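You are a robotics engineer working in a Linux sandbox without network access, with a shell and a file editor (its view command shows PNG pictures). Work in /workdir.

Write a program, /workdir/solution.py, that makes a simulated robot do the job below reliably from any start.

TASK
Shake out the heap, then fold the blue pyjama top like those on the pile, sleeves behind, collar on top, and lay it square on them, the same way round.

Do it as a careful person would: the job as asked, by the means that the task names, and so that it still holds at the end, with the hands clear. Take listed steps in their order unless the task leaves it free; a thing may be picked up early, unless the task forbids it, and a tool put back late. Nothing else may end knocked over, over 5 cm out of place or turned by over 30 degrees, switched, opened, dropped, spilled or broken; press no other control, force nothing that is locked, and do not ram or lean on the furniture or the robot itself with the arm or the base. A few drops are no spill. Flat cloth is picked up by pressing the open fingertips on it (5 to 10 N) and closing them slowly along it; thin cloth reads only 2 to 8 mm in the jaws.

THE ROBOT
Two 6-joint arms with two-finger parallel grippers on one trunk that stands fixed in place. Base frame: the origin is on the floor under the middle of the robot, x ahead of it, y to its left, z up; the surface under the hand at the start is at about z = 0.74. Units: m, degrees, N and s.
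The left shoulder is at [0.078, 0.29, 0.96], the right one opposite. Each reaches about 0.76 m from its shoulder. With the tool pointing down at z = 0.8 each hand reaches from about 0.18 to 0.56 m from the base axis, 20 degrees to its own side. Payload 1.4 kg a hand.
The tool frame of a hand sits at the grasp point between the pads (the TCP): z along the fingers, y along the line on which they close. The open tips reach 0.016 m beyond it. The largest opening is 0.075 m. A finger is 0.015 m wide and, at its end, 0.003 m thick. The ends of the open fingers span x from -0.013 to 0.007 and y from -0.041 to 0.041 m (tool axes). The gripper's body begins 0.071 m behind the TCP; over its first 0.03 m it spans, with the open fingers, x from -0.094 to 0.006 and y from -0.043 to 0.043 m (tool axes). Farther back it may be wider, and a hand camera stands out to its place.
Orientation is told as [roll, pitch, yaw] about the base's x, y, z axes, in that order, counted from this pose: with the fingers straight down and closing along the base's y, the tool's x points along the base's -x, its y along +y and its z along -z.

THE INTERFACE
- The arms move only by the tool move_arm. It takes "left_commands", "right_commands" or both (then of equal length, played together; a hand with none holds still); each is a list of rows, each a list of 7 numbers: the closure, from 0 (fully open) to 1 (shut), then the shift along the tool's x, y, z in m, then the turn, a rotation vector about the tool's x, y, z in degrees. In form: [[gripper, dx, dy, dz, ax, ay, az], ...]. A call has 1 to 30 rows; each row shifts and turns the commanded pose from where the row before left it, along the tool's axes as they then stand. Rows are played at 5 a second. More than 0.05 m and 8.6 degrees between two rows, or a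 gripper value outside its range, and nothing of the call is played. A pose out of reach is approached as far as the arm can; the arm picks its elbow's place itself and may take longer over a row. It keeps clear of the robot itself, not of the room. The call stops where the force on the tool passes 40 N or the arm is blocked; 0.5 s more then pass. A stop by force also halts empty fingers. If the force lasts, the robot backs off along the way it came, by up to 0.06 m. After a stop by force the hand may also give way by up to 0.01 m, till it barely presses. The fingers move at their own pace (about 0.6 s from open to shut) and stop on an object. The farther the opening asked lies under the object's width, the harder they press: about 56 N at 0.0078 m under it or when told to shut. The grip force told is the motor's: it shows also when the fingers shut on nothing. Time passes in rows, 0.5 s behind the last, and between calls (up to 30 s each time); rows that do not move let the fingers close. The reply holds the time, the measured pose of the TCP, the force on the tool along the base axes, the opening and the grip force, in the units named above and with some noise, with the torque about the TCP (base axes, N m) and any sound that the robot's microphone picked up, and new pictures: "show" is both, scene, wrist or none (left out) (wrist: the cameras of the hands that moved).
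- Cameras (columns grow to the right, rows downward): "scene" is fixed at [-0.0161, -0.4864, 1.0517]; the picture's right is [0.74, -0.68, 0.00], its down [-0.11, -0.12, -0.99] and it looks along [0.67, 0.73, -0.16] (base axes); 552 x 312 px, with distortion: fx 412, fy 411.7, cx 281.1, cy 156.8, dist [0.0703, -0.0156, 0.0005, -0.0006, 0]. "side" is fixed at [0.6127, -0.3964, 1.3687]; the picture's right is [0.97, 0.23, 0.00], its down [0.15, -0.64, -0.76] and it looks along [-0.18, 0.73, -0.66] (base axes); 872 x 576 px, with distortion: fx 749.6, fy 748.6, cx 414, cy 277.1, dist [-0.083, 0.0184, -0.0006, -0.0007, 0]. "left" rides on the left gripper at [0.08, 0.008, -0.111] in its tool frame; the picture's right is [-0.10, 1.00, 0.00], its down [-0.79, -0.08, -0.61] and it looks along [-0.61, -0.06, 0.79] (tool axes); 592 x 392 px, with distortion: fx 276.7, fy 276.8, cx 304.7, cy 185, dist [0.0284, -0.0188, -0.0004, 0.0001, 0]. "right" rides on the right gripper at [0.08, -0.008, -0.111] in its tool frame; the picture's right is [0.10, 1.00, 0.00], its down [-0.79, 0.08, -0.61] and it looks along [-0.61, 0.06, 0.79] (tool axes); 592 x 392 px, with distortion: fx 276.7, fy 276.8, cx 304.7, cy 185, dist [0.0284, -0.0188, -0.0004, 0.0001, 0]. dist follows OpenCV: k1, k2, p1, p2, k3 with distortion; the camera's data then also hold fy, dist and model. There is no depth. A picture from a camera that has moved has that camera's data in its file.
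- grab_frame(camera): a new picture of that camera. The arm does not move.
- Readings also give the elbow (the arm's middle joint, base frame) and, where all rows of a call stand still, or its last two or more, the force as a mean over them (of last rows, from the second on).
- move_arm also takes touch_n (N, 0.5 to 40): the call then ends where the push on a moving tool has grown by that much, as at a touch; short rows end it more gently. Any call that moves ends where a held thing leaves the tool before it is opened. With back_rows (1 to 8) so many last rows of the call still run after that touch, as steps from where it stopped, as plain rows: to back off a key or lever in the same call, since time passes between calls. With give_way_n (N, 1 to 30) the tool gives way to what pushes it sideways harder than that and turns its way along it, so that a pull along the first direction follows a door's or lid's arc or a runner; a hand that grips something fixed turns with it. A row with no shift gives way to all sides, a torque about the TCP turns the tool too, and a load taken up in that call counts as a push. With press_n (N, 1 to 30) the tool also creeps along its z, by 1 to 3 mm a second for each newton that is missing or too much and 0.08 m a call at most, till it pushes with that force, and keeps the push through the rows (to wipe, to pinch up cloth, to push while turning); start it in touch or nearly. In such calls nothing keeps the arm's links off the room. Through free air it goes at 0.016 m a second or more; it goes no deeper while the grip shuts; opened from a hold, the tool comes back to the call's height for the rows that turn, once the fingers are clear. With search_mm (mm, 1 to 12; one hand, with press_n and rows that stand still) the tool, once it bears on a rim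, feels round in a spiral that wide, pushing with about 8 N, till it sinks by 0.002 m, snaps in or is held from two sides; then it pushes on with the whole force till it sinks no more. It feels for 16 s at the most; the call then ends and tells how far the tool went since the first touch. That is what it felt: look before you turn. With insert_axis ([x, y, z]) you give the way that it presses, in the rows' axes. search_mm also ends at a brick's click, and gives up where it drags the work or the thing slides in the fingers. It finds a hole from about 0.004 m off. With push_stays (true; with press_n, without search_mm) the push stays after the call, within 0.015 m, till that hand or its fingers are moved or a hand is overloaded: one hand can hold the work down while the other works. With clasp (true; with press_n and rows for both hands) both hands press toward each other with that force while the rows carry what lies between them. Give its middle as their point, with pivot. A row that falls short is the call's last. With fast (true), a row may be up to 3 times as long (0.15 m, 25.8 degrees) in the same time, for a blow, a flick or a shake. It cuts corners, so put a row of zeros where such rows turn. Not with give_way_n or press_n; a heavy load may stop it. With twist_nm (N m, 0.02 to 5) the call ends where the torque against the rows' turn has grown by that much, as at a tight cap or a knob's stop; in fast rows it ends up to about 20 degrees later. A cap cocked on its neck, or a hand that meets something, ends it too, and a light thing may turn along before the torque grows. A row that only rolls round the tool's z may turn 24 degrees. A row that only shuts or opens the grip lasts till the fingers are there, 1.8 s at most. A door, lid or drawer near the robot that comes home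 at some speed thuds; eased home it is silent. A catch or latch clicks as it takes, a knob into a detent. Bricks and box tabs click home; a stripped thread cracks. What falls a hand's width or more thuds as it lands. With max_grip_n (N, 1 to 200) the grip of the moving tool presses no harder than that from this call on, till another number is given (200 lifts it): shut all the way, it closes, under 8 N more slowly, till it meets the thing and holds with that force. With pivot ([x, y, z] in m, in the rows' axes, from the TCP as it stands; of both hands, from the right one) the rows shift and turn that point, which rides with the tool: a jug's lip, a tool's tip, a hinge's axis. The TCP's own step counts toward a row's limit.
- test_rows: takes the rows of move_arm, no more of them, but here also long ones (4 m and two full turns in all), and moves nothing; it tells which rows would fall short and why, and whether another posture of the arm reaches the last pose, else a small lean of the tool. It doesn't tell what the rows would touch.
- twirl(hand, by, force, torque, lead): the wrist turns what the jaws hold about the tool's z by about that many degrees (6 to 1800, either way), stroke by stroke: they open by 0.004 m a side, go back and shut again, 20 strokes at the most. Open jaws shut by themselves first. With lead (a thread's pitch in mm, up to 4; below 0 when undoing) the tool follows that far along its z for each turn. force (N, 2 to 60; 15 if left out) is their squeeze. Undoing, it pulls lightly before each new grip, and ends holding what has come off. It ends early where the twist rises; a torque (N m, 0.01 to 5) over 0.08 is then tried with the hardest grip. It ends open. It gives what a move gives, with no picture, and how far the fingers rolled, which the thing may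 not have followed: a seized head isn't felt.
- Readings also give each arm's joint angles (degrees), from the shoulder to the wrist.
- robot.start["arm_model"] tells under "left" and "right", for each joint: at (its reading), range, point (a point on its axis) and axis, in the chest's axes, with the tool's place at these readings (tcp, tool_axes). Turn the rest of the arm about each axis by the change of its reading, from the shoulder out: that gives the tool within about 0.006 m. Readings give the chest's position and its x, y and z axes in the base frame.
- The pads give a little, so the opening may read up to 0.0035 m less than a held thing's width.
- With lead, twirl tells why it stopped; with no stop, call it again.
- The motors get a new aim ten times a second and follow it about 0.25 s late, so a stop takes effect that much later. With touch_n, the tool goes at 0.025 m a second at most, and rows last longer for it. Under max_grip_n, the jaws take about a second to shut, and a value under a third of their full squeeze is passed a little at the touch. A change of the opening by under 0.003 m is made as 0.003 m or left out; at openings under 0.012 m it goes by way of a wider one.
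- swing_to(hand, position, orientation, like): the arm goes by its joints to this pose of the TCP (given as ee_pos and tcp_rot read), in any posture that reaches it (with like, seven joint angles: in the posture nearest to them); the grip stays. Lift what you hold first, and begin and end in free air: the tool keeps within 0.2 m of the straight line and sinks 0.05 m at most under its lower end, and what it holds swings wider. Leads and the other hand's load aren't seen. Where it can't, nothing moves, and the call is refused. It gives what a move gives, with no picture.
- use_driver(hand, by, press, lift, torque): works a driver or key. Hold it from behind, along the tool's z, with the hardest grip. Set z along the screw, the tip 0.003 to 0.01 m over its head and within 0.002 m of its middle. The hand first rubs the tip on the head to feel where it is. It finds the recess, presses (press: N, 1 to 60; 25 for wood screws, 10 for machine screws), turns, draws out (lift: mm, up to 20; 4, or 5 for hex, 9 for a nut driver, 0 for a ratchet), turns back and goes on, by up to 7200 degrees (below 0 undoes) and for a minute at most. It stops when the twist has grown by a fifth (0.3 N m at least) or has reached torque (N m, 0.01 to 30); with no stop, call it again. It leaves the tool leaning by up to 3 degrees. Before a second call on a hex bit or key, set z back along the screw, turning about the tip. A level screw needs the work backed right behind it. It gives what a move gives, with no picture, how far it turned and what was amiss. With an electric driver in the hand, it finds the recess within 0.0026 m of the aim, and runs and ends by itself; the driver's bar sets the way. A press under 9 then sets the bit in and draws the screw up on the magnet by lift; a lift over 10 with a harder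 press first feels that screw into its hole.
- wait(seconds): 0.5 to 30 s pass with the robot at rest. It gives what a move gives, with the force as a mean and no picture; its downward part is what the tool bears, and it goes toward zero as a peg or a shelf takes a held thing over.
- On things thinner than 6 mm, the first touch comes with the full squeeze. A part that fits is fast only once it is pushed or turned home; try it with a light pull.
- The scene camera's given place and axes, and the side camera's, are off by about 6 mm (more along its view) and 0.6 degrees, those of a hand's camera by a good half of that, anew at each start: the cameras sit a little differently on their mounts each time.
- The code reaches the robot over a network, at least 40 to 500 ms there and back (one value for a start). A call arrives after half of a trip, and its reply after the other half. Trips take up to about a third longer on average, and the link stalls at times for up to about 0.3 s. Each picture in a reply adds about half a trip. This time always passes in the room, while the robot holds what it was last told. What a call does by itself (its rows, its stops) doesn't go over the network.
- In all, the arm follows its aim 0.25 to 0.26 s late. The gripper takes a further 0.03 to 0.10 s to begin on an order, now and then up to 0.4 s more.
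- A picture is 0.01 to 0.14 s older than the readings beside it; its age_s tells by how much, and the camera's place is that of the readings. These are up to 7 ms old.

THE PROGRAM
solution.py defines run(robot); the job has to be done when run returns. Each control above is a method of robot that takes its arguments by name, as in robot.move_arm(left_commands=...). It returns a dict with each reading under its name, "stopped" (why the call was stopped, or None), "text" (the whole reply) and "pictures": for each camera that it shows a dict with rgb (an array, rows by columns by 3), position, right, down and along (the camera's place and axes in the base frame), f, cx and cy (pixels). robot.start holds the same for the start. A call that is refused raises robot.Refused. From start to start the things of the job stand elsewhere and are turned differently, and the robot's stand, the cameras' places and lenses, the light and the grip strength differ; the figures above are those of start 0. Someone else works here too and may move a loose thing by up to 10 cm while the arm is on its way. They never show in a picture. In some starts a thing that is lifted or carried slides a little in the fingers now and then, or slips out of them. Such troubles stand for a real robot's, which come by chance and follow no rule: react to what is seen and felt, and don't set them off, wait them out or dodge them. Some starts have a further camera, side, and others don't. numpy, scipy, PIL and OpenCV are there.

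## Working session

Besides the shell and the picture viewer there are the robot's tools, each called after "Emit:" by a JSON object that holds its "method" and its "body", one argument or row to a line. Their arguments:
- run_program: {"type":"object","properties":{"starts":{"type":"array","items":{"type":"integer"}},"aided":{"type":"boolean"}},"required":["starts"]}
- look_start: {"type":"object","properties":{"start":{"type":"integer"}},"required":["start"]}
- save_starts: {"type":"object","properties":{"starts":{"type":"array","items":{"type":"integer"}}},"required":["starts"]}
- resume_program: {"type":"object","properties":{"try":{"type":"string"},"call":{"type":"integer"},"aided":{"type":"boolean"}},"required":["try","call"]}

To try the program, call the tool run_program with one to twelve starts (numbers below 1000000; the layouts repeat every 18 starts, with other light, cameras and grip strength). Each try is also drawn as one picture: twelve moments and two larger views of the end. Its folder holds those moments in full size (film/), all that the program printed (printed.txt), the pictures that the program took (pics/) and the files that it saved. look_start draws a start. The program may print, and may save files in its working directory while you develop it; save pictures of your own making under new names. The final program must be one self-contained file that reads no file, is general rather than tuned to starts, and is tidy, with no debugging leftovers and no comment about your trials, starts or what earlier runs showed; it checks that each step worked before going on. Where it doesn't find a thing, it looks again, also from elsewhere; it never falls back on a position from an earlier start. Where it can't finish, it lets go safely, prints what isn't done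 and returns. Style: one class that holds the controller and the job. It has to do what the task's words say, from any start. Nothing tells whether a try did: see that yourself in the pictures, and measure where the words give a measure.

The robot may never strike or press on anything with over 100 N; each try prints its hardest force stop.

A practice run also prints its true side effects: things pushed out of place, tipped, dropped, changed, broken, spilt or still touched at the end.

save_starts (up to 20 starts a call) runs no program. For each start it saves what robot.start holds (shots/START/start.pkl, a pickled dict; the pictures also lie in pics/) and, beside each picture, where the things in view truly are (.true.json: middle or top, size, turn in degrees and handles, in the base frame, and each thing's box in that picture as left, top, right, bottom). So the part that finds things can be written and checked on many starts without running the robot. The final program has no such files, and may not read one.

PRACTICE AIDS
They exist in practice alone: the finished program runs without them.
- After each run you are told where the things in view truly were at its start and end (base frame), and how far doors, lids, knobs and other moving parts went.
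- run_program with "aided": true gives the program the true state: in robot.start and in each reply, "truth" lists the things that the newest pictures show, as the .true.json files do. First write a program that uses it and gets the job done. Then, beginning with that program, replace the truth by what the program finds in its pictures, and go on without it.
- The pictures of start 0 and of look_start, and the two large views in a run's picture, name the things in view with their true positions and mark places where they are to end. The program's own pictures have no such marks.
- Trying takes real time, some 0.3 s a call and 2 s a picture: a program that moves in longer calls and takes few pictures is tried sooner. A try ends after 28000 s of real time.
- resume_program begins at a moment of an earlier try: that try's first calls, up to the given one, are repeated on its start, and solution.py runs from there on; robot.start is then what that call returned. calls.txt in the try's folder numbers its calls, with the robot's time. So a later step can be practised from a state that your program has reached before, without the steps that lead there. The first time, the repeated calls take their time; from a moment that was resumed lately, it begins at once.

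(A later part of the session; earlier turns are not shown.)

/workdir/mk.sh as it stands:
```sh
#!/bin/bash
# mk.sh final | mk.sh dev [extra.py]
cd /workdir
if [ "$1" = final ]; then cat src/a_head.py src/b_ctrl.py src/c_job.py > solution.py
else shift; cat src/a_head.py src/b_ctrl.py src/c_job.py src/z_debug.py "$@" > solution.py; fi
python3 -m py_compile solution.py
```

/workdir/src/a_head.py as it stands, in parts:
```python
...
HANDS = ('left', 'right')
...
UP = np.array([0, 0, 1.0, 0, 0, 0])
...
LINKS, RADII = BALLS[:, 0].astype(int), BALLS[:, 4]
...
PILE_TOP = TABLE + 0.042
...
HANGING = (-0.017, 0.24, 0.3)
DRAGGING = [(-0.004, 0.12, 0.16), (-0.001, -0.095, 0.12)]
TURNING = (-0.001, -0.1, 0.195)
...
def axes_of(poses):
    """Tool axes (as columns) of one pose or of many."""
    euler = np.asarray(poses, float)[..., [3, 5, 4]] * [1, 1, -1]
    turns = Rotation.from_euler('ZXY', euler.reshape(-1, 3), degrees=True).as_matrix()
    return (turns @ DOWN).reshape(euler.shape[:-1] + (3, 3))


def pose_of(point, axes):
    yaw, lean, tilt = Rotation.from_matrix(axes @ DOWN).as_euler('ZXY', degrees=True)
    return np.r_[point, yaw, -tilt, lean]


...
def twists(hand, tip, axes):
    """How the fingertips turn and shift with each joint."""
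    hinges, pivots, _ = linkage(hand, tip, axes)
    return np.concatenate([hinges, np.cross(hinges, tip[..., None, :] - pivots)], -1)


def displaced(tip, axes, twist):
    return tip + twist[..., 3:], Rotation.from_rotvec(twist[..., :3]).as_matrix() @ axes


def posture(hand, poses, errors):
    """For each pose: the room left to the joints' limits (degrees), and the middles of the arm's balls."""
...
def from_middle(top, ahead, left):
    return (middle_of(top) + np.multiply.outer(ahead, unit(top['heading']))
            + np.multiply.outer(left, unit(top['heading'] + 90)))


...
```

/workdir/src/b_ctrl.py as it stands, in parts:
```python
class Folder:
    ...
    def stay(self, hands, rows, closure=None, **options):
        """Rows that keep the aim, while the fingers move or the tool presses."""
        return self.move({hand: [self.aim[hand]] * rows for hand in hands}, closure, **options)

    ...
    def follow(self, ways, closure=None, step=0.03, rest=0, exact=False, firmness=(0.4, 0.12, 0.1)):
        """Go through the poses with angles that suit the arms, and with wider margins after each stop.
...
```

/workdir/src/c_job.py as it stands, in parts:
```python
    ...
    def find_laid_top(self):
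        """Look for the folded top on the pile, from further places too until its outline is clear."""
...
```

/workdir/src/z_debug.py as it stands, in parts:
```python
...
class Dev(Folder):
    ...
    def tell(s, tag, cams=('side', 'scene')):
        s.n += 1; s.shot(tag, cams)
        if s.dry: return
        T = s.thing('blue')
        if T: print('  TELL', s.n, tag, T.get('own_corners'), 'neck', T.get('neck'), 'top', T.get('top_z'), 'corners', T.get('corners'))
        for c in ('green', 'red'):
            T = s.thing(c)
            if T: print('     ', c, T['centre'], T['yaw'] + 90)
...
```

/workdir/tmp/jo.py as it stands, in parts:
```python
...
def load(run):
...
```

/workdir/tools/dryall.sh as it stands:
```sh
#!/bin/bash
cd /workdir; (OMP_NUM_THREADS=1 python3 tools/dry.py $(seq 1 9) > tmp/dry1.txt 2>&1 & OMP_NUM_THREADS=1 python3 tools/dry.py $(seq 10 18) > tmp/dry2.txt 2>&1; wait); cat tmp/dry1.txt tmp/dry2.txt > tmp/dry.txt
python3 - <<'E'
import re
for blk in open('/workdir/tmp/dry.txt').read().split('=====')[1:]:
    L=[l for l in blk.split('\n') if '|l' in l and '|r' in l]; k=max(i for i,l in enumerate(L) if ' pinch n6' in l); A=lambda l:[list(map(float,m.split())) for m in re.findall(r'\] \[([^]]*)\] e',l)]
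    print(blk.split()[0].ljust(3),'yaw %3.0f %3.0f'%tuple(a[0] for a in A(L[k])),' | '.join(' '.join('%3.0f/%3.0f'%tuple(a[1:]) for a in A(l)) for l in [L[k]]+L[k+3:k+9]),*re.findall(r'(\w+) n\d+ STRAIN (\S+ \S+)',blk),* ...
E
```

View /workdir/tmp/a.png

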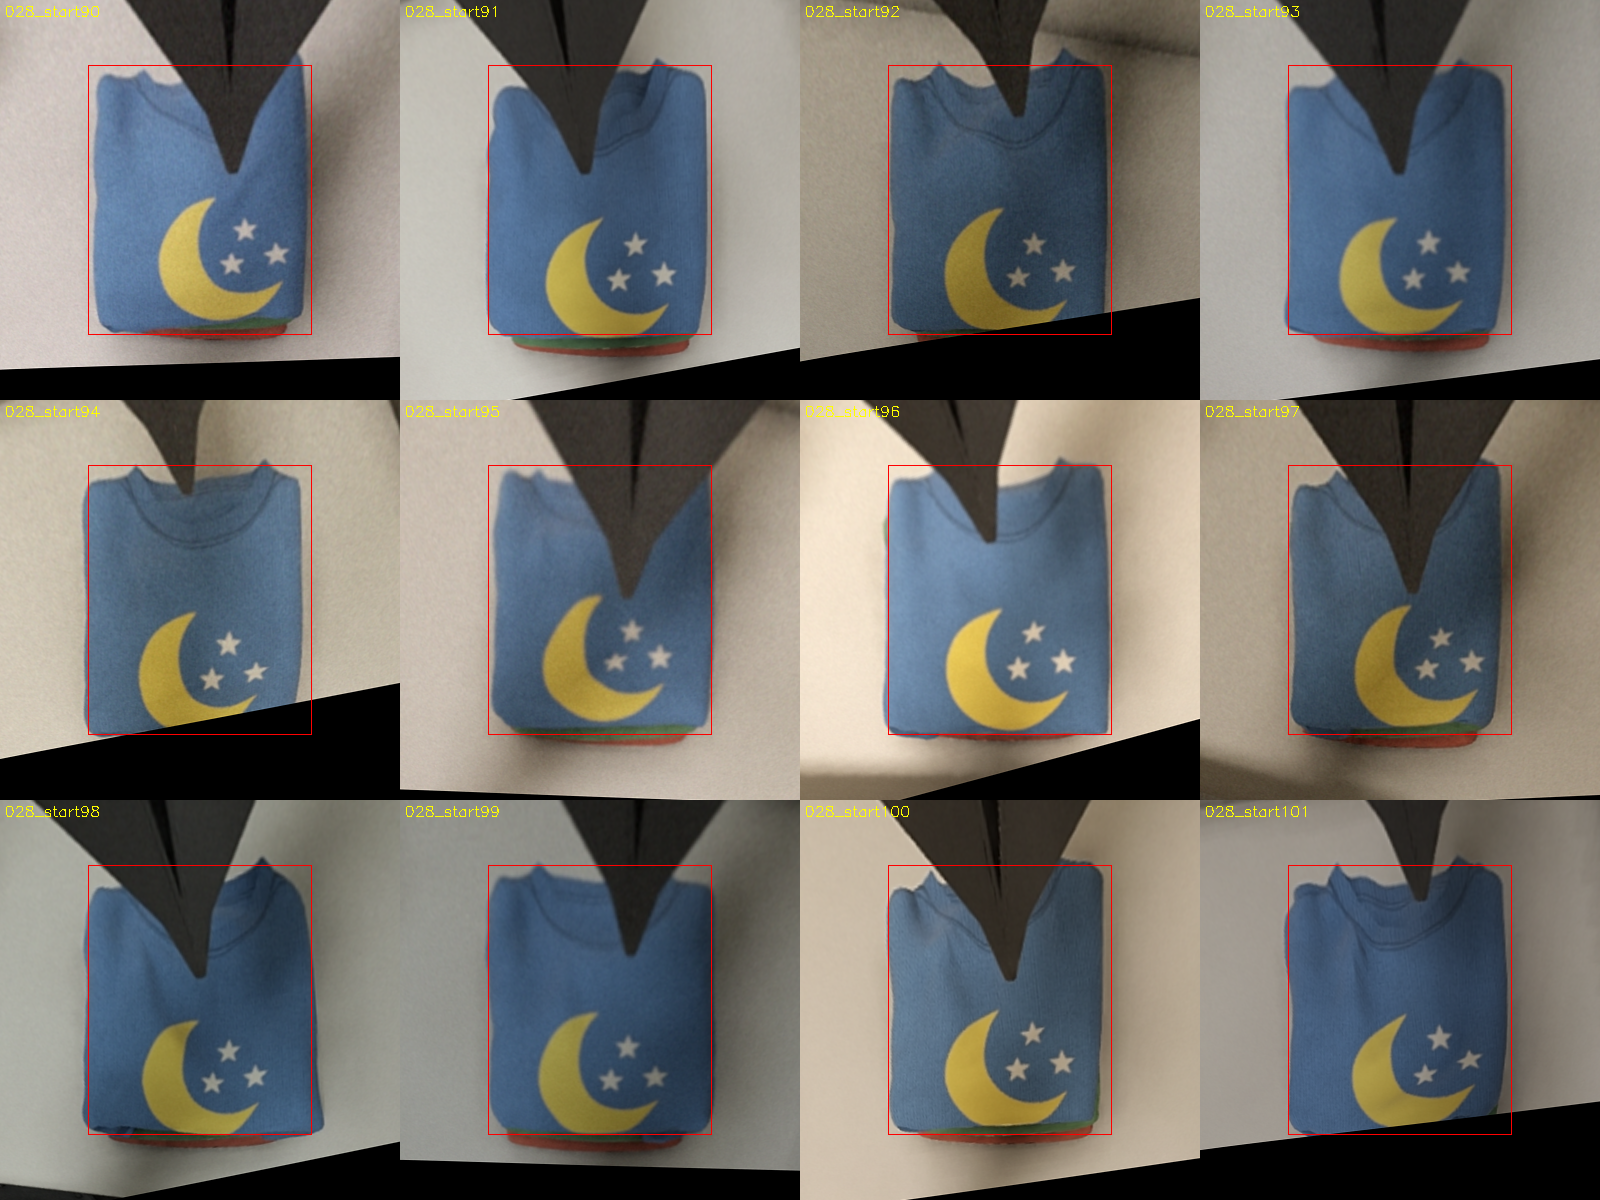

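```bash
cd /workdir && cat tools/obl.py; python3 tools/obl.py '028_*'; grep -n "carry" runs/028_start96/log.txt runs/028_start98/log.txt | cut -c1-220 | tail -24
```

```text
import sys,glob,cv2,numpy as np,re
ims=[]; size=400
for run in [r for g in sys.argv[1].split(',') for r in sorted(glob.glob('/workdir/runs/'+g),key=lambda r:int(r.split('start')[1]))]:
    laid=glob.glob(run+'/v_*_laid_*.jpg'); n=int(re.search(r'v_(\d+)',laid[0])[1]) if laid else 999
    f=[f for f in sorted(glob.glob(run+'/v_*_look_left.jpg')) if int(re.search(r'v_(\d+)',f)[1])<=n][-1]
    im=cv2.imread(f); b=im.astype(int); m=cv2.erode(((b[...,0]-b[...,2])>22).astype(np.uint8),np.ones((3,3))); ys,xs=np.nonzero(m)
    if len(xs)<100: continue
    cx,cy=(xs.min()+xs.max())//2,(ys.min()+ys.max())//2; r=max(np.ptp(xs),np.ptp(ys))//2+20
    p=cv2.copyMakeBorder(im,r,r,r,r,cv2.BORDER_CONSTANT); c=cv2.resize(p[cy:cy+2*r,cx:cx+2*r],(size,size),interpolation=cv2.INTER_CUBIC)[::-1,::-1]
    c=np.clip(c*1.4,0,255).astype(np.uint8); t=re.findall(r'top ([0-9.]+)',open(run+'/log.txt').read())
    cv2.putText(c,run.split('/')[-1]+' %d'%(1000*float(t[-1])-782),(4,16),0,0.5,(0,0,255),1); ims.append(c)
ims+=[0*ims[0]]*(-len(ims)%4); cv2.imwrite('/workdir/tmp/a.png',np.vstack([np.hstack(ims[i:i+4]) for i in range(0,len(ims),4)]))
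runs/028_start96/log.txt:18:#10 54s carry n12 |l [0.364 0.225 1.057] [ 93.  12. -19.] e[-2. -3. -3.] F-3 w4.6 |r [ 0.385 -0.05   1.055] [ 94.   7. -19.] e[ 2.  5. -5.] F-2 w4.6
runs/028_start96/log.txt:20:#12 64s carry n16 |l [ 0.568 -0.075  0.982] [ 16.  16. -45.] e[-3.  3. -3.] F-2 w4.6 |r [ 0.296 -0.139  0.983] [15.  4. -9.] e[ 3. -2. -2.] F1 w4.6
runs/028_start96/log.txt:21:#13 68s carry n16 |l [0.537 0.07  0.82 ] [ 14.  13. -34.] e[-3.  1. -3.] F-1 w4.6 |r [0.258 0.011 0.826] [ 14.  -1. -15.] e[-4.  1.  3.] F-0 w4.6
runs/028_start96/log.txt:22:#14 70s carry n8 |l [0.525 0.139 0.767] [ 13.  13. -27.] e[ 1. -3.  7.] F-0 w4.4 |r [0.25  0.085 0.758] [ 14.  -7. -12.] e[ 3.  1. -2.] F1 w4.6
runs/028_start96/log.txt:49:#31 130s carry n14 |l [0.388 0.098 1.071] [-89.  31.   7.] e[-5.  6. -7.] F-2 w4.6 |r [ 0.448 -0.059  1.08 ] [-73.  -2.  29.] e[-0. -3. -6.] F-4 w5.1
runs/028_start96/log.txt:51:#32 136s carry n17 |l [ 0.243 -0.028  1.074] [-27.  23. -41.] e[-6. 12. -4.] F-1 w4.4 |r [ 0.404 -0.059  1.081] [-8.  3. 34.] e[-2. -8. -5.] F-1 w5.1
runs/028_start96/log.txt:53:#33 142s carry n21 |l [ 0.253 -0.352  0.914] [ -7.  23. -55.] e[0. 0. 0.] F0 w4.4 |r [ 0.412 -0.361  0.904] [-6. -3. 14.] e[0. 0. 0.] F0 w5.1 STOP None [('left hand out of reach, approached as
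runs/028_start96/log.txt:55:#34 145s carry n2 |l [ 0.258 -0.37   0.892] [ -5.  20. -62.] e[  0.   5. -10.] F1 w4.4 |r [ 0.413 -0.387  0.903] [-5. -0. 14.] e[-1. -0.  1.] F-1 w5.1
runs/028_start96/log.txt:57:#35 149s carry n6 |l [ 0.26  -0.386  0.985] [-11.  16. -75.] e[ 3. -6.  9.] F-0 w4.2 |r [ 0.417 -0.394  0.975] [-4.  7. 12.] e[ 3. -3. -3.] F-2 w5.1
runs/028_start96/log.txt:59:#36 153s carry n13 |l [ 0.262 -0.266  0.842] [ -3.  17. -47.] e[ -4. -10.   9.] F-2 w4.2 |r [ 0.421 -0.27   0.832] [-3. -2.  6.] e[-2. -2. -1.] F1 w4.9
runs/028_start96/log.txt:61:#37 156s carry n5 |l [ 0.27  -0.212  0.806] [ -3.  12. -32.] e[ 3. -3.  0.] F-1 w4.2 |r [ 0.424 -0.226  0.804] [-2. -4. 10.] e[-1. -5. -2.] F-0 w4.9
runs/028_start98/log.txt:18:#10 51s carry n12 |l [0.418 0.159 1.056] [ 89.  11. -20.] e[-2. -3. -4.] F-2 w4.2 |r [ 0.42  -0.12   1.053] [ 90.   4. -19.] e[ 1.  4. -7.] F-2 w3.6
runs/028_start98/log.txt:20:#12 60s carry n20 |l [ 0.569 -0.075  0.981] [ 16.  17. -44.] e[-3.  3. -4.] F-2 w4.2 |r [ 0.292 -0.137  0.981] [15.  5. -9.] e[-0.  0. -4.] F-0 w3.6
runs/028_start98/log.txt:21:#13 64s carry n15 |l [0.539 0.071 0.82 ] [ 14.  12. -34.] e[-1.  2. -3.] F-1 w4.2 |r [0.261 0.011 0.827] [ 13.  -0. -15.] e[-0.  1.  4.] F0 w3.6
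runs/028_start98/log.txt:22:#14 66s carry n8 |l [0.526 0.139 0.766] [ 13.  13. -28.] e[ 1. -4.  6.] F0 w4.2 |r [0.25  0.084 0.76 ] [ 13.  -7. -12.] e[ 5.  1. -0.] F2 w3.6
runs/028_start98/log.txt:53:#33 127s carry n14 |l [0.384 0.095 1.074] [-86.  28.   7.] e[-5.  2. -4.] F-2 w6.3 |r [ 0.452 -0.052  1.077] [-70.  -7.  29.] e[ 2. -4. -9.] F-3 w5.4
runs/028_start98/log.txt:55:#34 132s carry n16 |l [ 0.261 -0.023  1.073] [-28.  22. -40.] e[-7. 10. -5.] F1 w6.0 |r [ 0.417 -0.056  1.079] [-10.  -3.  42.] e[-4. -8. -7.] F0 w5.4
runs/028_start98/log.txt:57:#35 138s carry n21 |l [ 0.262 -0.364  0.91 ] [ -9.  23. -55.] e[0. 0. 0.] F-0 w4.8 |r [ 0.42  -0.377  0.9  ] [-7. -5. 13.] e[0. 0. 0.] F0 w5.4 STOP None [('left hand out of reach, approached a
runs/028_start98/log.txt:59:#36 140s carry n2 |l [ 0.269 -0.364  0.894] [ -7.  19. -61.] e[ 1.  4. -8.] F1 w4.8 |r [ 0.421 -0.383  0.9  ] [-7. -3. 12.] e[-0.  1. -2.] F0 w5.4
runs/028_start98/log.txt:61:#37 142s carry n6 |l [ 0.27  -0.379  0.985] [-11.  16. -68.] e[ 2. -6.  9.] F0 w4.8 |r [ 0.424 -0.39   0.977] [-6.  7.  9.] e[ 3. -1. -1.] F-2 w5.4
runs/028_start98/log.txt:63:#38 147s carry n13 |l [ 0.275 -0.255  0.838] [ -4.  17. -48.] e[-5. -5.  5.] F-1 w4.8 |r [ 0.432 -0.269  0.833] [ -5. -10.   5.] e[-1. -4.  0.] F0 w5.4
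runs/028_start98/log.txt:65:#39 149s carry n5 |l [ 0.284 -0.209  0.81 ] [ -5.  13. -37.] e[ 2. -6.  4.] F-2 w4.8 |r [ 0.435 -0.22   0.807] [ -5. -10.   4.] e[-0. -2.  1.] F1 w5.4
```

View /workdir/tmp/a.png

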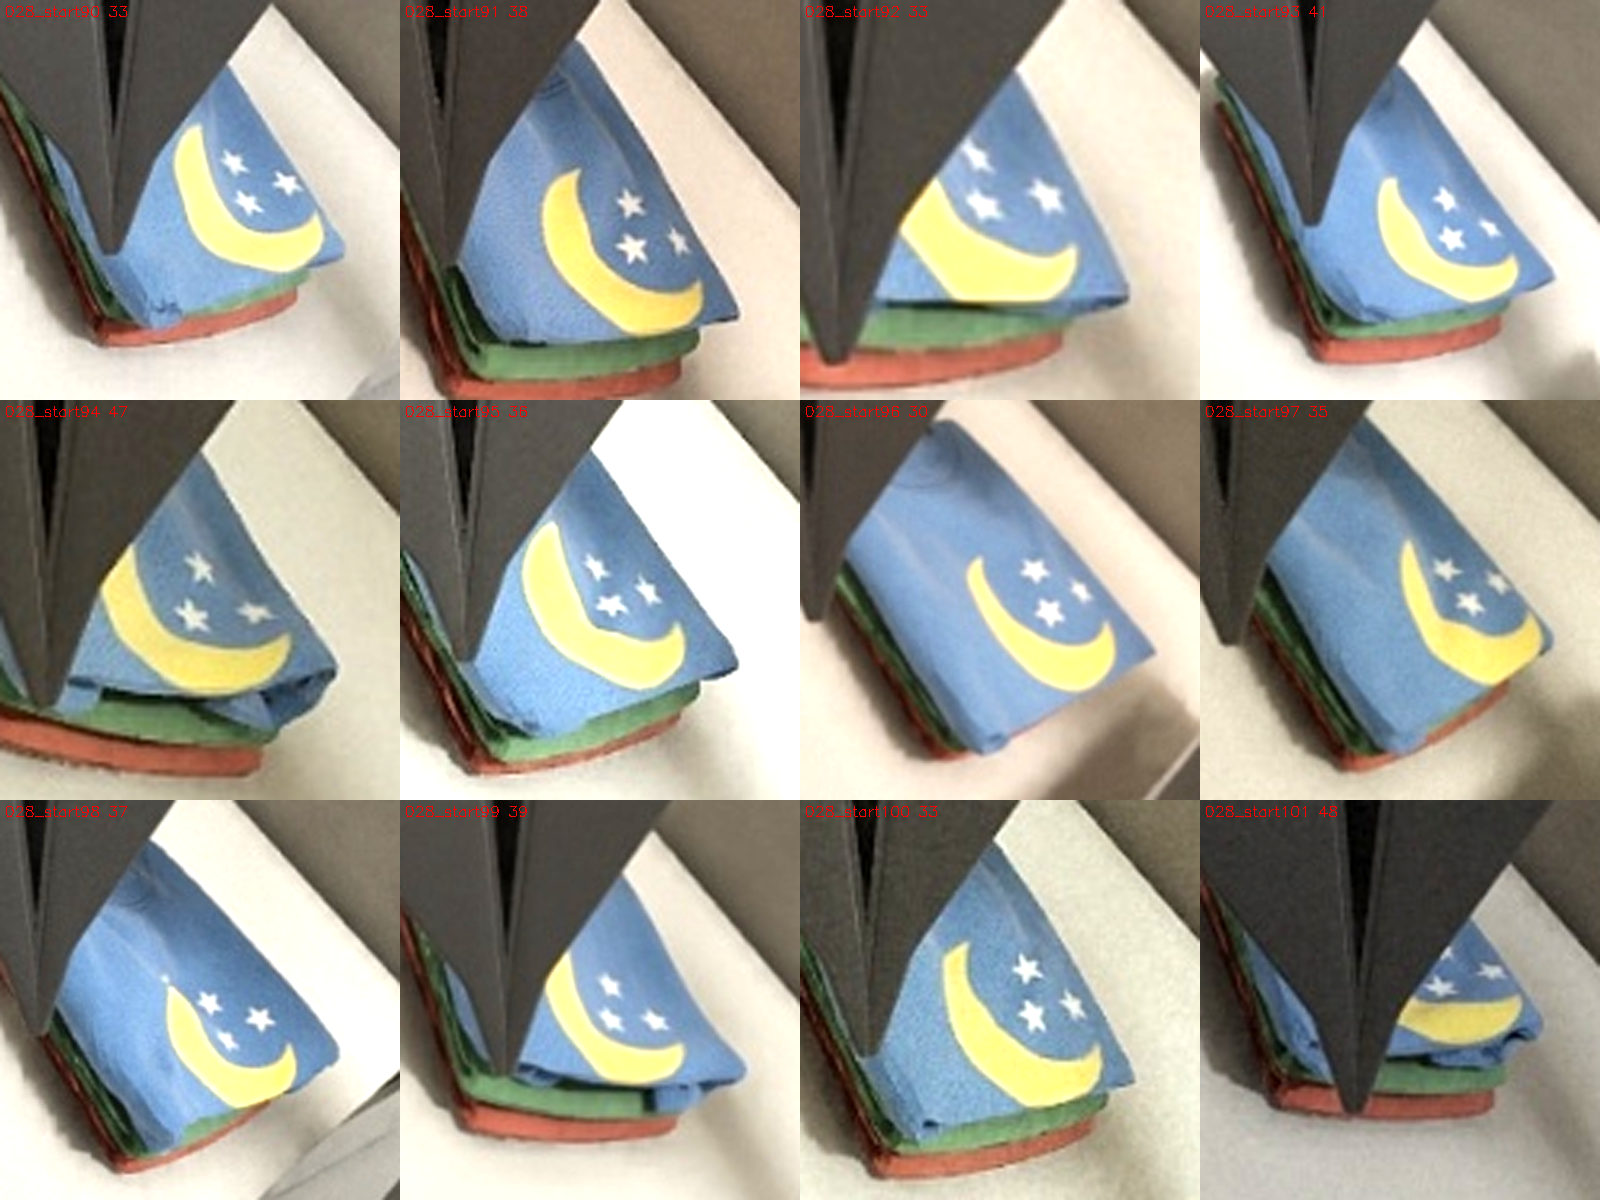

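```bash
cd /workdir && ls; ls runs | sed 's/_start.*//' | uniq -c; grep -il "def pat\|def smooth\|def flatten\|def press\|def stroke" -r old* src runs/*/solution.py *.py 2>/dev/null | head -20; grep -h "^def \|^    def " runs/*/solution.py | sed 's/(.*//' | sort | uniq -c | sort -k1 -n | awk '{printf "%s:%s ", $3,$1}'
```

```text
__pycache__
dev
mk.sh
old1
old2
old3
old4
old5
old6
old7
pics
runs
shots
solution.py
src
start0
tmp
tools
      1 002
      1 003
      1 005
      4 006
      4 007
      1 008
      8 010
      1 011
      1 012
     12 013
      1 014
      4 015
      4 016
      1 017
     12 018
     12 019
     12 020
     12 021
     12 022
     12 023
     12 024
      1 025
      1 026
     12 027
     12 028
T:1 at:1 bad:1 jac:1 long_rows:1 pinch_pose:1 unpack:1 box_dist:1 clearances:1 gaps:1 margins:1 ori6:1 plan:1 show:1 restore:2 peek:3 relay:3 approach:4 best_tilt:4 near:4 both_pinch:4 clearance:4 gap:4 held:4 line:4 line_track:4 park:4 pose_cost:4 release:4 steer:4 sync:5 track:5 P3:5 adj:5 angles:5 balls:5 dense:5 edge_pts:5 fit:5 heading:5 shirt_frame:5 res:6 marg:8 sample:8 lay2:8 sfold:8 fold_right_side:10 go:10 lay_on_pile:10 note:10 play:10 pose:10 save:10 say:10 shake_and_fold_left_side:10 K_of:10 cam_R:10 ik:10 margin:10 on_plane:10 ori:10 project:10 rays:10 rpy:10 to_rpy:10 topview:10 carry_through:12 _bring:12 _fold:12 see_laid:12 key:15 look_at_pile:22 pile_seen_by_hands:22 variant:24 tell:26 moved:34 on_pile:34 push_pile:34 find_top:44 held_fold:44 look_over:44 calibrate:49 main:54 bring_pile_in_reach:98 find_open_top:98 find_top_again:98 holds:98 let_go:98 look_over_table:98 put_pile_back:98 take:98 tell:98 apart:98 from_middle:98 halved:98 placed:98 look_from:110 look_over_pile:110 displaced:110 folded:110 linkage:110 normalised:110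 twists:110 fold_sides_onto_pile:132 place_in_reach:132 shake_and_fold_across:132 spanned:132 camera_of:142 carry:142 do_job:142 eased:142 measured:142 on_plane:142 opening:142 pinch_poses:142 read_tool:142 release:142 search:142 spaced:142 stay:142 strain:142 survey:142 trim:142 view:142 who:142 axes_of:142 ball_gaps:142 box_distance:142 brief:142 cloth_coordinates:142 find_colour:142 fold_line:142 heading_of:142 lens_of:142 middle_of:142 outline:142 outside_by:142 point_on:142 pose_of:142 posture:142 rim_of:142 wrapped:142 follow:147 pinch:147 dot:147 unit:147 rows:152 thing:152 shot:154 fit:186 find_halved_top:196 find_laid_top:196 lies_neatly:196 mismatch:196 slide_pile:196 find_pile:240 locate:284 move:284 __init__:294 snap:294 run:297 
```

```bash
cd /workdir && cat > tools/gaps.py <<'E'
import sys,re,glob,pickle,numpy as np
sys.path.insert(0,'/workdir'); from solution import *
for run in [r for g in sys.argv[1].split(',') for r in sorted(glob.glob('/workdir/runs/'+g),key=lambda r:int(r.split('start')[1]))]:
    T=[l for l in open(run+'/log.txt').read().split('\n') if '|l' in l and '|r' in l]; k=max(i for i,l in enumerate(T) if ' pinch n6' in l)
    E=[e for e in pickle.load(open(run+'/log.pkl','rb')) if e[0]=='views'][-1][3]
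    out=[]
    for l in [l for l in T[k:] if ' carry' in l][2:-1]:
        P=[np.r_[np.array(a.split(),float),np.array(b.split(),float)] for a,b in re.findall(r'\|[lr] \[([^]]*)\] \[([^]]*)\]',l)]
        B=[]
        for h,p in zip(HANDS,P):
            ax=axes_of(p); t,a=displaced(p[:3],ax,-E[h][:6]@twists(h,p[:3],ax)); B.append((posture(h,p,E[h][:6])[1],posture(h,pose_of(t,a),0*E[h][:6])[1]))
        s=''
        for j in (0,1):
            d=np.linalg.norm(B[0][j][:,None]-B[1][j][None],axis=-1)-RADII[:,None]-RADII; i=np.unravel_index(d.argmin(),d.shape); s+='%3.0f(%d,%d) '%(1000*d.min(),*i)
        out.append(s+('STOP' if 'STOP' in l else '    '))
    print(run.split('/')[-1].ljust(13),' | '.join(out))
E
python3 tools/gaps.py '027_*,028_*'
```

```text
027_start72    56(8,3)  44(8,3)      |  84(15,13)  73(13,1)      |  80(15,13)  79(15,13)     
027_start74    88(15,13)  84(17,3)      | 108(17,3)  94(17,3)      |  90(15,13)  92(15,13)     
027_start75    41(8,3)  52(8,3)      |  48(13,0)  62(13,0)      |  89(15,13)  98(15,13)     
027_start76    86(15,13)  82(15,13)      | 120(17,3) 117(15,13)      | 102(15,13)  97(15,13)     
027_start77    30(8,3)  39(8,3)      |  60(13,0)  77(13,0)      |  89(15,13)  91(15,13)     
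027_start79    39(8,3)  42(8,3)      |  37(13,0)  36(13,0)      |  69(8,3)  72(8,3)     
027_start81    87(15,13)  90(15,13)      | 118(17,3) 119(15,18)      |  79(15,13)  82(15,13)     
027_start83   109(15,13)  83(17,3)      | 109(12,13)  89(12,13)      | 115(15,18) 101(12,13)     
027_start85    32(8,3)  25(8,3)      |  65(8,3)  55(8,3)      |  81(15,13)  85(15,13)     
027_start87    72(8,3)  81(8,3)      |  98(17,3) 103(15,18)      |  83(15,13)  94(15,13)     
027_start88    43(13,0)  35(13,0) STOP |  42(13,0)  35(13,0) STOP |  67(13,0)  58(13,0)      |  35(13,0)  26(13,0)      |  60(15,13)  60(15,13)     
027_start89    34(15,13)  33(15,13)      |  47(15,13)  48(15,13)      |  78(15,13)  76(15,13)     
028_start90    67(8,3)  58(8,3)      |  98(15,18)  96(13,0)      | 103(15,13) 104(15,13)     
028_start91    49(13,0)  48(13,0)      |  46(13,0)  49(13,0)      | 102(15,13) 101(15,13)     
028_start92    70(15,13)  73(8,3)      | 121(12,13) 107(17,3)      |  77(15,13)  78(15,13)     
028_start93    52(13,0)  67(13,0)      |  47(13,0)  62(13,0)      |  84(15,13)  95(15,13)     
028_start94    98(15,13)  91(15,13)      | 122(17,3) 119(17,3)      |  95(15,13)  88(15,13)     
028_start95    43(8,3)  56(8,3)      |  53(13,0)  71(13,0)      |  84(15,13)  88(15,13)     
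028_start96    40(13,0)  47(8,1) STOP |  62(13,0)  68(8,1)      |  28(13,0)  32(13,0)      |  58(15,13)  63(15,13)     
028_start97    35(8,3)  32(8,3)      |  47(13,0)  46(13,0)      |  68(15,13)  65(15,13)     
028_start98    38(13,0)  39(8,3) STOP |  62(13,0)  63(13,0)      |  31(13,0)  21(13,0)      |  75(15,13)  79(15,13)     
028_start99   113(17,3) 115(17,3)      | 115(15,18) 114(15,18)      |  99(15,13) 100(15,18)     
028_start100   44(8,3)  37(8,3)      |  45(13,0)  41(13,0)      | 118(8,3) 111(8,3)     
028_start101  118(17,3)  96(17,3)      | 111(12,13)  97(12,13)      | 118(15,13) 109(15,13)     
```

```bash
cd /workdir && sed -e "s/        out.append(s+/        s=' '.join('%3.0f'%(1000*d[a,b]) for a,b in ((7,1),(7,2),(8,0),(8,1),(8,2),(8,3),(13,0),(13,1),(14,1))); out.append(s+/" -e 's/\[2:-1\]/[2:-2]/' tools/gaps.py > tmp/g2.py; python3 tmp/g2.py '027_*,028_*'
```

```text
027_start72   138 130 155 113  82  44  65  73  94     | 162 152 185 145 116  77  74  73 106    
027_start74   182 171 206 165 134  91 120 120 142     | 205 195 231 193 165 122 127 123 153    
027_start75   118 126 109  78  66  52  56  94 100     | 149 154 148 120 108  88  62  89 109    
027_start76   177 171 197 159 132  94 123 129 148     | 211 207 234 202 180 144 136 137 168    
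027_start77   122 121 132  92  67  39  63  81  95     | 159 158 171 138 117  89  77  88 117    
027_start79   110 126  73  45  43  42  43  91  90     | 141 154 122  97  90  79  36  71  91    
027_start81   190 182 215 181 157 121 134 140 164     | 212 205 236 203 180 143 135 134 167    
027_start83   192 185 218 179 151 108 120 113 144     | 210 200 245 206 177 133 130 116 155    
027_start85   128 119 141  97  64  25  61  71  88     | 152 142 171 129  97  55  67  68  97    
027_start87   169 157 194 153 122  81 110 111 135     | 197 186 224 187 160 120 121 118 151    
027_start88   110 124  83  55  53  49  35  84  87STOP | 111 125  81  54  52  49  35  84  87STOP | 129 153  87  76  87  91  58 109 116     | 133 144 130 102  90  73  26  54  79    
027_start89   152 157 159 133 123 104 108 135 146     | 159 157 179 146 125  96  90 104 125    
028_start90   146 141 158 119  92  58  75  88 107     | 179 171 201 165 140 103  96  98 129    
028_start91   120 133 106  77  68  56  48  88  95     | 145 153 146 118 106  87  49  75  99    
028_start92   167 156 192 150 117  73 107 108 129     | 215 209 240 205 181 141 132 130 163    
028_start93   122 132 113  87  81  70  67 107 113     | 148 153 147 118 106  86  62  90 109    
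028_start94   182 177 198 162 137 100 127 135 153     | 214 211 235 204 182 147 137 140 170    
028_start95   130 130 136 101  81  56  72  95 109     | 155 152 168 132 110  79  71  83 109    
028_start96   116 132  70  47  52  54  55 106 104STOP | 135 160  77  68  84  91  77 128 130     | 139 152 121  96  91  79  32  68  88    
028_start97   105 115  77  45  37  32  32  81  80     | 151 162 133 108 100  85  46  77  97    
028_start98   108 124  69  41  39  39  41  91  88STOP | 131 151  85  68  74  75  63 111 114     | 129 133 128  95  78  57  21  48  71    
028_start99   197 192 216 182 158 121 133 137 162     | 217 210 247 213 188 149 138 133 169    
028_start100  121 124 121  83  62  37  47  76  86     | 140 138 150 111  86  54  41  56  80    
028_start101  200 195 221 185 160 120 126 123 153     | 221 214 253 218 192 151 139 128 168    
```

```bash
cd /workdir && sed -i 's/(-0.001, -0.095, 0.12)\]/(-0.001, -0.08, 0.12)]/' src/a_head.py && grep -n DRAGGING src/a_head.py && cat > tmp/pat.py <<'E'

_job = Dev.do_job
def do_job(s):
    try: _job(s)
    except RuntimeError as e: print('Not done:', e)
    if s.dry: return
    pile = s.pile; firm = (0.3, 0.3, 1.0)
    s.pile = None
    for ahead, aside in ((-0.055, -0.072), (-0.055, 0.072), (0.05, -0.072), (0.05, 0.072)):
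        spot = np.r_[from_middle(pile, ahead, aside), PILE_TOP, pile['heading'] + 90, 0, 0]
        s.follow({'right': spot + 0.075 * UP}, closure=0.2, firmness=firm, step=0.04)
        s.follow({'right': spot + 0.015 * UP}, firmness=firm, step=0.015)
        s.stay(['right'], 5, press_n=5)
        s.follow({'right': spot + 0.075 * UP}, firmness=firm, step=0.02)
        s.tell('pat', ('side', 'right'))
    s.pile = pile
    s.find_laid_top()
Dev.do_job = do_job
E
./mk.sh dev tmp/pat.py && tools/dryall.sh | cut -c1-170
```

```text
67:DRAGGING = [(-0.004, 0.12, 0.16), (-0.001, -0.08, 0.12)]
1   yaw -78 -78  35/ -0  -0/ -0 |  28/  5   2/ 28 |  24/-32   7/ 35 |  20/-50   0/ 13 |  23/-59   2/ 16 |  20/-52   0/  7 |  20/-51  -0/  5 ['0.027 0.091 0.126']
2   yaw -78 -78  35/  0  -0/  0 |  28/  5   2/ 28 |  23/-46  10/ 50 |  20/-50  -0/ 13 |  23/-60   8/ 20 |  20/-52   0/  8 |  20/-51   4/  1 ['0.028 0.114 0.097']
3   yaw -78 -78  35/ -0  -0/  0 |  28/  5   2/ 28 |  21/-36   7/ 35 |  20/-50   0/ 13 |  22/-59   3/ 15 |  20/-52   0/  7 |  20/-51  -0/  5 ['0.028 0.139 0.098']
4   yaw -78 -78  35/ -0   0/  0 |  28/  5   2/ 28 |  32/-25  10/ 48 |  20/-51  -0/ 13 |  23/-63   6/ 16 |  20/-52   0/  7 |  20/-51   4/  8 ['0.028 0.077 0.06 ']
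5   yaw -78 -78  35/ -0  -0/  0 |  28/  5   2/ 28 |  23/-37   9/ 42 |  20/-50   0/ 13 |  23/-59   5/ 17 |  20/-52   0/  7 |  20/-51  -0/  5 ['0.029 0.078 0.123']
6   yaw -78 -78  35/  0  -0/  0 |  28/  4   3/ 34 |  20/-39   8/ 33 |  20/-50   0/ 13 |  20/-58   5/ 16 |  20/-51   0/  7 |  17/-49  -0/  5 ['0.027 0.176 0.061']
7   yaw -78 -78  35/  0  -0/  0 |  28/  5   2/ 28 |  19/-40  13/ 29 |  20/-50   0/ 13 |  19/-56   5/ 16 |  20/-51   0/  7 |  16/-48  -0/  4 ['0.029 0.129 0.094']
8   yaw -78 -78  35/  0  -0/  0 |  28/  5   2/ 28 |  20/-39   9/ 33 |  20/-50   0/ 13 |  21/-56   5/ 15 |  20/-51   0/  7 |  19/-50  -0/  5 ['0.066 0.125 0.091']
9   yaw -78 -78  35/  0  -0/  0 |  28/  5   2/ 28 |  24/-36  10/ 49 |  20/-50  -0/ 13 |  23/-61   9/ 19 |  20/-52   0/  8 |  20/-51  -0/  5 ['0.057 0.129 0.121']
10  yaw -78 -78  35/  0   0/ -0 |  28/  5   2/ 28 |  23/-30   8/ 41 |  20/-50   0/ 13 |  22/-60   5/ 17 |  20/-52   0/  7 |  20/-51  -0/  5 ['0.035 0.132 0.114']
11  yaw -78 -78  35/ -0   0/  0 |  28/  5   2/ 28 |  34/-43  11/ 58 |  21/-54   3/ 14 |  24/-67  11/ 18 |  20/-53   3/ 13 |  20/-51   4/ 14 ['0.046 0.14  0.095']
12  yaw -78 -78  35/  0  -0/ -0 |  28/  5   2/ 28 |  21/-36   7/ 34 |  20/-50   0/ 13 |  23/-59   3/ 16 |  20/-52   0/  7 |  20/-51  -0/  5 ['0.027 0.111 0.028']
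13  yaw -78 -78  35/  0  -0/ -0 |  28/  5   2/ 28 |  20/-41   9/ 46 |  20/-51   1/ 12 |  22/-53  12/  9 |  20/-51   1/  6 |  20/-50  -0/  4 ['0.055 0.146 0.085']
14  yaw -78 -78  35/  0  -0/  0 |  28/  5   2/ 28 |  31/-40   9/ 49 |  20/-52  -0/ 11 |  23/-64   6/ 18 |  20/-53   0/  8 |  20/-51   1/  5 ['0.028 0.026 0.116']
15  yaw -78 -78  35/ -0  -0/  0 |  28/  5   2/ 28 |  20/-37   9/ 48 |  20/-50  -0/ 11 |  20/-61  10/  8 |  20/-52   0/  6 |  20/-50   1/  4 ['0.029 0.168 0.129']
16  yaw -78 -80  39/  0   7/  0 |  28/  5  12/ 48 |  24/-36  13/ 34 |  24/-50   7/ 13 |  25/-56   8/ 17 |  24/-51   7/  7 |  24/-51   7/  5 ['0.029 0.071 0.051']
17  yaw -78 -78  35/ -0  -0/  0 |  28/  5   2/ 28 |  44/-31   8/ 44 |  23/-56   4/ -8 |  25/-69   8/-15 |  20/-54   0/  1 |  20/-52  -0/  2 ['0.028 0.211 0.063']
18  yaw -78 -78  35/  0  -0/  0 |  28/  5   2/ 28 |  21/-36   9/ 47 |  20/-50  -0/ 12 |  22/-57   8/ 11 |  20/-51   0/  6 |  20/-51  -0/  4 ['0.082 0.188 0.026']
```

Emit:
{"method": "run_program", "body": {
  "starts": [102,103,104,105,106,107,110,112,114,116,117,119],
  "aided": true
}}

```text
start 102: the program ran to its end; ended at 200 s after 133 calls; force stops 0; side effects: none; picture: runs/029_start102/film.png
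truly, at the start (base frame, m): blue pyjama top middle [0.411, 0.009, 0.742], its own corners (two of the hem, then the upper outer ends) [[0.187, 0.185, 0.742], [0.173, -0.148, 0.742], [0.515, -0.248, 0.743], [0.536, 0.256, 0.743]], the middle of its top edge [0.614, 0.0, 0.742], 100% lying open; folded green pyjama top middle [0.338, -0.496, 0.771], turned -100.0 degrees; folded red pyjama top middle [0.337, -0.497, 0.75], turned -102.0 degrees
truly, at the end (base frame, m): blue pyjama top middle [0.329, -0.491, 0.793], its own corners (two of the hem, then the upper outer ends) [[0.435, -0.475, 0.783], [0.417, -0.51, 0.783], [0.353, -0.435, 0.783], [0.371, -0.513, 0.793]], the middle of its top edge [0.438, -0.517, 0.783], 27% lying open; folded green pyjama top middle [0.342, -0.491, 0.771], turned -98.0 degrees; folded red pyjama top middle [0.336, -0.499, 0.75], turned -99.0 degrees
real 1649

start 103: the program ran to its end; ended at 218 s after 133 calls; force stops 0; side effects: none; picture: runs/029_start103/film.png
truly, at the start (base frame, m): blue pyjama top middle [0.474, 0.042, 0.742], its own corners (two of the hem, then the upper outer ends) [[0.245, 0.211, 0.742], [0.241, -0.122, 0.742], [0.586, -0.212, 0.743], [0.592, 0.293, 0.743]], the middle of its top edge [0.677, 0.039, 0.742], 100% lying open; folded green pyjama top middle [0.461, -0.388, 0.771], turned -70.0 degrees; folded red pyjama top middle [0.458, -0.383, 0.75], turned -73.0 degrees
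truly, at the end (base frame, m): blue pyjama top middle [0.463, -0.376, 0.793], its own corners (two of the hem, then the upper outer ends) [[0.543, -0.314, 0.783], [0.548, -0.34, 0.783], [0.448, -0.314, 0.783], [0.501, -0.382, 0.803]], the middle of its top edge [0.564, -0.33, 0.788], 27% lying open; folded green pyjama top middle [0.471, -0.372, 0.771], turned -62.0 degrees; folded red pyjama top middle [0.467, -0.379, 0.75], turned -62.0 degrees
real 1561

start 104: the program ran to its end; ended at 231 s after 133 calls; force stops 0; side effects: none; picture: runs/029_start104/film.png
truly, at the start (base frame, m): blue pyjama top middle [0.469, -0.07, 0.742], its own corners (two of the hem, then the upper outer ends) [[0.241, 0.101, 0.742], [0.234, -0.232, 0.742], [0.578, -0.325, 0.743], [0.589, 0.179, 0.743]], the middle of its top edge [0.672, -0.075, 0.742], 100% lying open; folded green pyjama top middle [0.458, -0.477, 0.771], turned -110.0 degrees; folded red pyjama top middle [0.457, -0.47, 0.75], turned -113.0 degrees
truly, at the end (base frame, m): blue pyjama top middle [0.443, -0.462, 0.792], its own corners (two of the hem, then the upper outer ends) [[0.553, -0.456, 0.783], [0.534, -0.494, 0.783], [0.48, -0.415, 0.783], [0.456, -0.504, 0.792]], the middle of its top edge [0.551, -0.489, 0.795], 28% lying open; folded green pyjama top middle [0.452, -0.463, 0.771], turned -105.0 degrees; folded red pyjama top middle [0.449, -0.468, 0.75], turned -106.0 degrees
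real 1658

start 105: the program ran to its end; ended at 242 s after 133 calls; force stops 0; side effects: none; picture: runs/029_start105/film.png
truly, at the start (base frame, m): blue pyjama top middle [0.463, 0.074, 0.742], its own corners (two of the hem, then the upper outer ends) [[0.234, 0.244, 0.742], [0.229, -0.089, 0.742], [0.574, -0.18, 0.743], [0.582, 0.324, 0.743]], the middle of its top edge [0.666, 0.07, 0.742], 100% lying open; folded green pyjama top middle [0.474, -0.341, 0.771], turned -89.0 degrees; folded red pyjama top middle [0.473, -0.338, 0.75], turned -92.0 degrees
truly, at the end (base frame, m): blue pyjama top middle [0.466, -0.325, 0.793], its own corners (two of the hem, then the upper outer ends) [[0.561, -0.294, 0.783], [0.551, -0.324, 0.783], [0.491, -0.26, 0.783], [0.495, -0.361, 0.791]], the middle of its top edge [0.578, -0.318, 0.783], 28% lying open; folded green pyjama top middle [0.475, -0.331, 0.771], turned -85.0 degrees; folded red pyjama top middle [0.476, -0.329, 0.75], turned -85.0 degrees
real 1561

start 106: the program ran to its end; ended at 216 s after 136 calls; force stops 0; side effects: none; picture: runs/029_start106/film.png
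truly, at the start (base frame, m): blue pyjama top middle [0.403, -0.03, 0.742], its own corners (two of the hem, then the upper outer ends) [[0.172, 0.137, 0.742], [0.171, -0.196, 0.742], [0.517, -0.283, 0.743], [0.518, 0.222, 0.743]], the middle of its top edge [0.606, -0.031, 0.742], 100% lying open; folded green pyjama top middle [0.337, -0.51, 0.771], turned -102.0 degrees; folded red pyjama top middle [0.335, -0.51, 0.75], turned -104.0 degrees
truly, at the end (base frame, m): blue pyjama top middle [0.328, -0.5, 0.792], its own corners (two of the hem, then the upper outer ends) [[0.413, -0.499, 0.783], [0.437, -0.555, 0.782], [0.394, -0.461, 0.783], [0.319, -0.529, 0.791]], the middle of its top edge [0.436, -0.523, 0.789], 28% lying open; folded green pyjama top middle [0.327, -0.5, 0.771], turned -104.0 degrees; folded red pyjama top middle [0.321, -0.503, 0.75], turned -106.0 degrees
real 1647

start 107: the program ran to its end; ended at 175 s after 115 calls; force stops 0; side effects: none; picture: runs/029_start107/film.png
truly, at the start (base frame, m): blue pyjama top middle [0.45, 0.125, 0.742], its own corners (two of the hem, then the upper outer ends) [[0.222, 0.295, 0.742], [0.216, -0.038, 0.742], [0.56, -0.13, 0.743], [0.569, 0.375, 0.743]], the middle of its top edge [0.653, 0.121, 0.742], 100% lying open; folded green pyjama top middle [0.417, -0.326, 0.771], turned -123.0 degrees; folded red pyjama top middle [0.415, -0.318, 0.75], turned -125.0 degrees
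truly, at the end (base frame, m): blue pyjama top middle [0.41, -0.32, 0.793], its own corners (two of the hem, then the upper outer ends) [[0.508, -0.34, 0.79], [0.484, -0.371, 0.783], [0.457, -0.28, 0.783], [0.403, -0.367, 0.794]], the middle of its top edge [0.509, -0.376, 0.788], 28% lying open; folded green pyjama top middle [0.417, -0.326, 0.771], turned -123.0 degrees; folded red pyjama top middle [0.415, -0.318, 0.75], turned -126.0 degrees
truly, parts that move: bathroom door lever turns from 0 (shut) to 40 (open) degrees: -0 at the start, -0 to -0 on the way, -0 at the end
real 1451

start 110: the program ran to its end; ended at 241 s after 143 calls; force stops 0; side effects: none; picture: runs/029_start110/film.png
truly, at the start (base frame, m): blue pyjama top middle [0.463, 0.007, 0.742], its own corners (two of the hem, then the upper outer ends) [[0.238, 0.182, 0.742], [0.225, -0.151, 0.742], [0.568, -0.25, 0.743], [0.588, 0.254, 0.743]], the middle of its top edge [0.666, -0.001, 0.742], 100% lying open; folded green pyjama top middle [0.511, -0.429, 0.771], turned -82.0 degrees; folded red pyjama top middle [0.511, -0.42, 0.75], turned -84.0 degrees
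truly, at the end (base frame, m): blue pyjama top middle [0.49, -0.42, 0.793], its own corners (two of the hem, then the upper outer ends) [[0.578, -0.352, 0.783], [0.59, -0.404, 0.783], [0.526, -0.345, 0.783], [0.51, -0.455, 0.794]], the middle of its top edge [0.593, -0.396, 0.79], 27% lying open; folded green pyjama top middle [0.492, -0.421, 0.771], turned -76.0 degrees; folded red pyjama top middle [0.49, -0.418, 0.75], turned -74.0 degrees
real 1605

start 112: the program ran to its end; ended at 180 s after 133 calls; force stops 0; side effects: none; picture: runs/029_start112/film.png
truly, at the start (base frame, m): blue pyjama top middle [0.451, -0.032, 0.742], its own corners (two of the hem, then the upper outer ends) [[0.223, 0.139, 0.742], [0.216, -0.194, 0.742], [0.56, -0.287, 0.743], [0.571, 0.218, 0.743]], the middle of its top edge [0.654, -0.037, 0.742], 100% lying open; folded green pyjama top middle [0.454, -0.495, 0.771], turned -110.0 degrees; folded red pyjama top middle [0.452, -0.489, 0.75], turned -112.0 degrees
truly, at the end (base frame, m): blue pyjama top middle [0.441, -0.477, 0.792], its own corners (two of the hem, then the upper outer ends) [[0.56, -0.465, 0.783], [0.531, -0.525, 0.783], [0.474, -0.433, 0.783], [0.474, -0.505, 0.79]], the middle of its top edge [0.542, -0.517, 0.792], 29% lying open; folded green pyjama top middle [0.45, -0.485, 0.771], turned -108.0 degrees; folded red pyjama top middle [0.446, -0.488, 0.75], turned -106.0 degrees
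real 1390

start 114: the program ran to its end; ended at 177 s after 140 calls; force stops 0; side effects: none; picture: runs/029_start114/film.png
truly, at the start (base frame, m): blue pyjama top middle [0.409, 0.086, 0.742], its own corners (two of the hem, then the upper outer ends) [[0.17, 0.242, 0.742], [0.186, -0.091, 0.742], [0.536, -0.161, 0.743], [0.512, 0.344, 0.743]], the middle of its top edge [0.612, 0.096, 0.742], 100% lying open; folded green pyjama top middle [0.333, -0.392, 0.771], turned -86.0 degrees; folded red pyjama top middle [0.333, -0.386, 0.75], turned -89.0 degrees
truly, at the end (base frame, m): blue pyjama top middle [0.33, -0.398, 0.792], its own corners (two of the hem, then the upper outer ends) [[0.425, -0.357, 0.783], [0.432, -0.404, 0.783], [0.357, -0.342, 0.783], [0.344, -0.431, 0.791]], the middle of its top edge [0.442, -0.392, 0.79], 28% lying open; folded green pyjama top middle [0.342, -0.391, 0.771], turned -84.0 degrees; folded red pyjama top middle [0.346, -0.392, 0.75], turned -89.0 degrees
truly, parts that move: bathroom door lever turns from 0 (shut) to 40 (open) degrees: -0 at the start, -0 to -0 on the way, -0 at the end
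real 1326

start 116: the program ran to its end; ended at 230 s after 136 calls; force stops 0; side effects: none; picture: runs/029_start116/film.png
truly, at the start (base frame, m): blue pyjama top middle [0.46, 0.018, 0.742], its own corners (two of the hem, then the upper outer ends) [[0.23, 0.186, 0.742], [0.227, -0.147, 0.742], [0.573, -0.235, 0.743], [0.577, 0.269, 0.743]], the middle of its top edge [0.663, 0.016, 0.742], 100% lying open; folded green pyjama top middle [0.364, -0.424, 0.771], turned -82.0 degrees; folded red pyjama top middle [0.364, -0.416, 0.75], turned -84.0 degrees
truly, at the end (base frame, m): blue pyjama top middle [0.35, -0.43, 0.792], its own corners (two of the hem, then the upper outer ends) [[0.458, -0.38, 0.783], [0.433, -0.422, 0.783], [0.346, -0.38, 0.783], [0.378, -0.459, 0.791]], the middle of its top edge [0.463, -0.424, 0.786], 29% lying open; folded green pyjama top middle [0.367, -0.423, 0.771], turned -83.0 degrees; folded red pyjama top middle [0.37, -0.422, 0.75], turned -87.0 degrees
real 1629

start 117: the program ran to its end; ended at 210 s after 146 calls; force stops 0; side effects: none; picture: runs/029_start117/film.png
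truly, at the start (base frame, m): blue pyjama top middle [0.499, 0.022, 0.742], its own corners (two of the hem, then the upper outer ends) [[0.268, 0.19, 0.742], [0.267, -0.143, 0.742], [0.612, -0.231, 0.743], [0.615, 0.274, 0.743]], the middle of its top edge [0.702, 0.021, 0.742], 100% lying open; folded green pyjama top middle [0.49, -0.398, 0.771], turned -87.0 degrees; folded red pyjama top middle [0.489, -0.394, 0.75], turned -90.0 degrees
truly, at the end (base frame, m): blue pyjama top middle [0.471, -0.39, 0.792], its own corners (two of the hem, then the upper outer ends) [[0.573, -0.344, 0.783], [0.562, -0.391, 0.791], [0.466, -0.332, 0.783], [0.517, -0.42, 0.793]], the middle of its top edge [0.584, -0.375, 0.786], 28% lying open; folded green pyjama top middle [0.484, -0.386, 0.771], turned -80.0 degrees; folded red pyjama top middle [0.485, -0.381, 0.75], turned -79.0 degrees
truly, parts that move: bathroom door lever turns from 0 (shut) to 40 (open) degrees: -0 at the start, -0 to -0 on the way, -0 at the end
real 1536

start 119: the program ran to its end; ended at 230 s after 137 calls; force stops 0; side effects: none; picture: runs/029_start119/film.png
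truly, at the start (base frame, m): blue pyjama top middle [0.506, 0.033, 0.742], its own corners (two of the hem, then the upper outer ends) [[0.271, 0.194, 0.742], [0.278, -0.139, 0.742], [0.626, -0.217, 0.743], [0.613, 0.287, 0.741]], the middle of its top edge [0.709, 0.037, 0.742], 100% lying open; folded green pyjama top middle [0.513, -0.405, 0.771], turned -100.0 degrees; folded red pyjama top middle [0.511, -0.405, 0.75], turned -103.0 degrees
truly, at the end (base frame, m): blue pyjama top middle [0.489, -0.398, 0.794], its own corners (two of the hem, then the upper outer ends) [[0.589, -0.372, 0.783], [0.572, -0.403, 0.792], [0.511, -0.334, 0.782], [0.516, -0.434, 0.794]], the middle of its top edge [0.604, -0.411, 0.785], 27% lying open; folded green pyjama top middle [0.503, -0.395, 0.771], turned -90.0 degrees; folded red pyjama top middle [0.503, -0.397, 0.75], turned -90.0 degrees
real 1597
```

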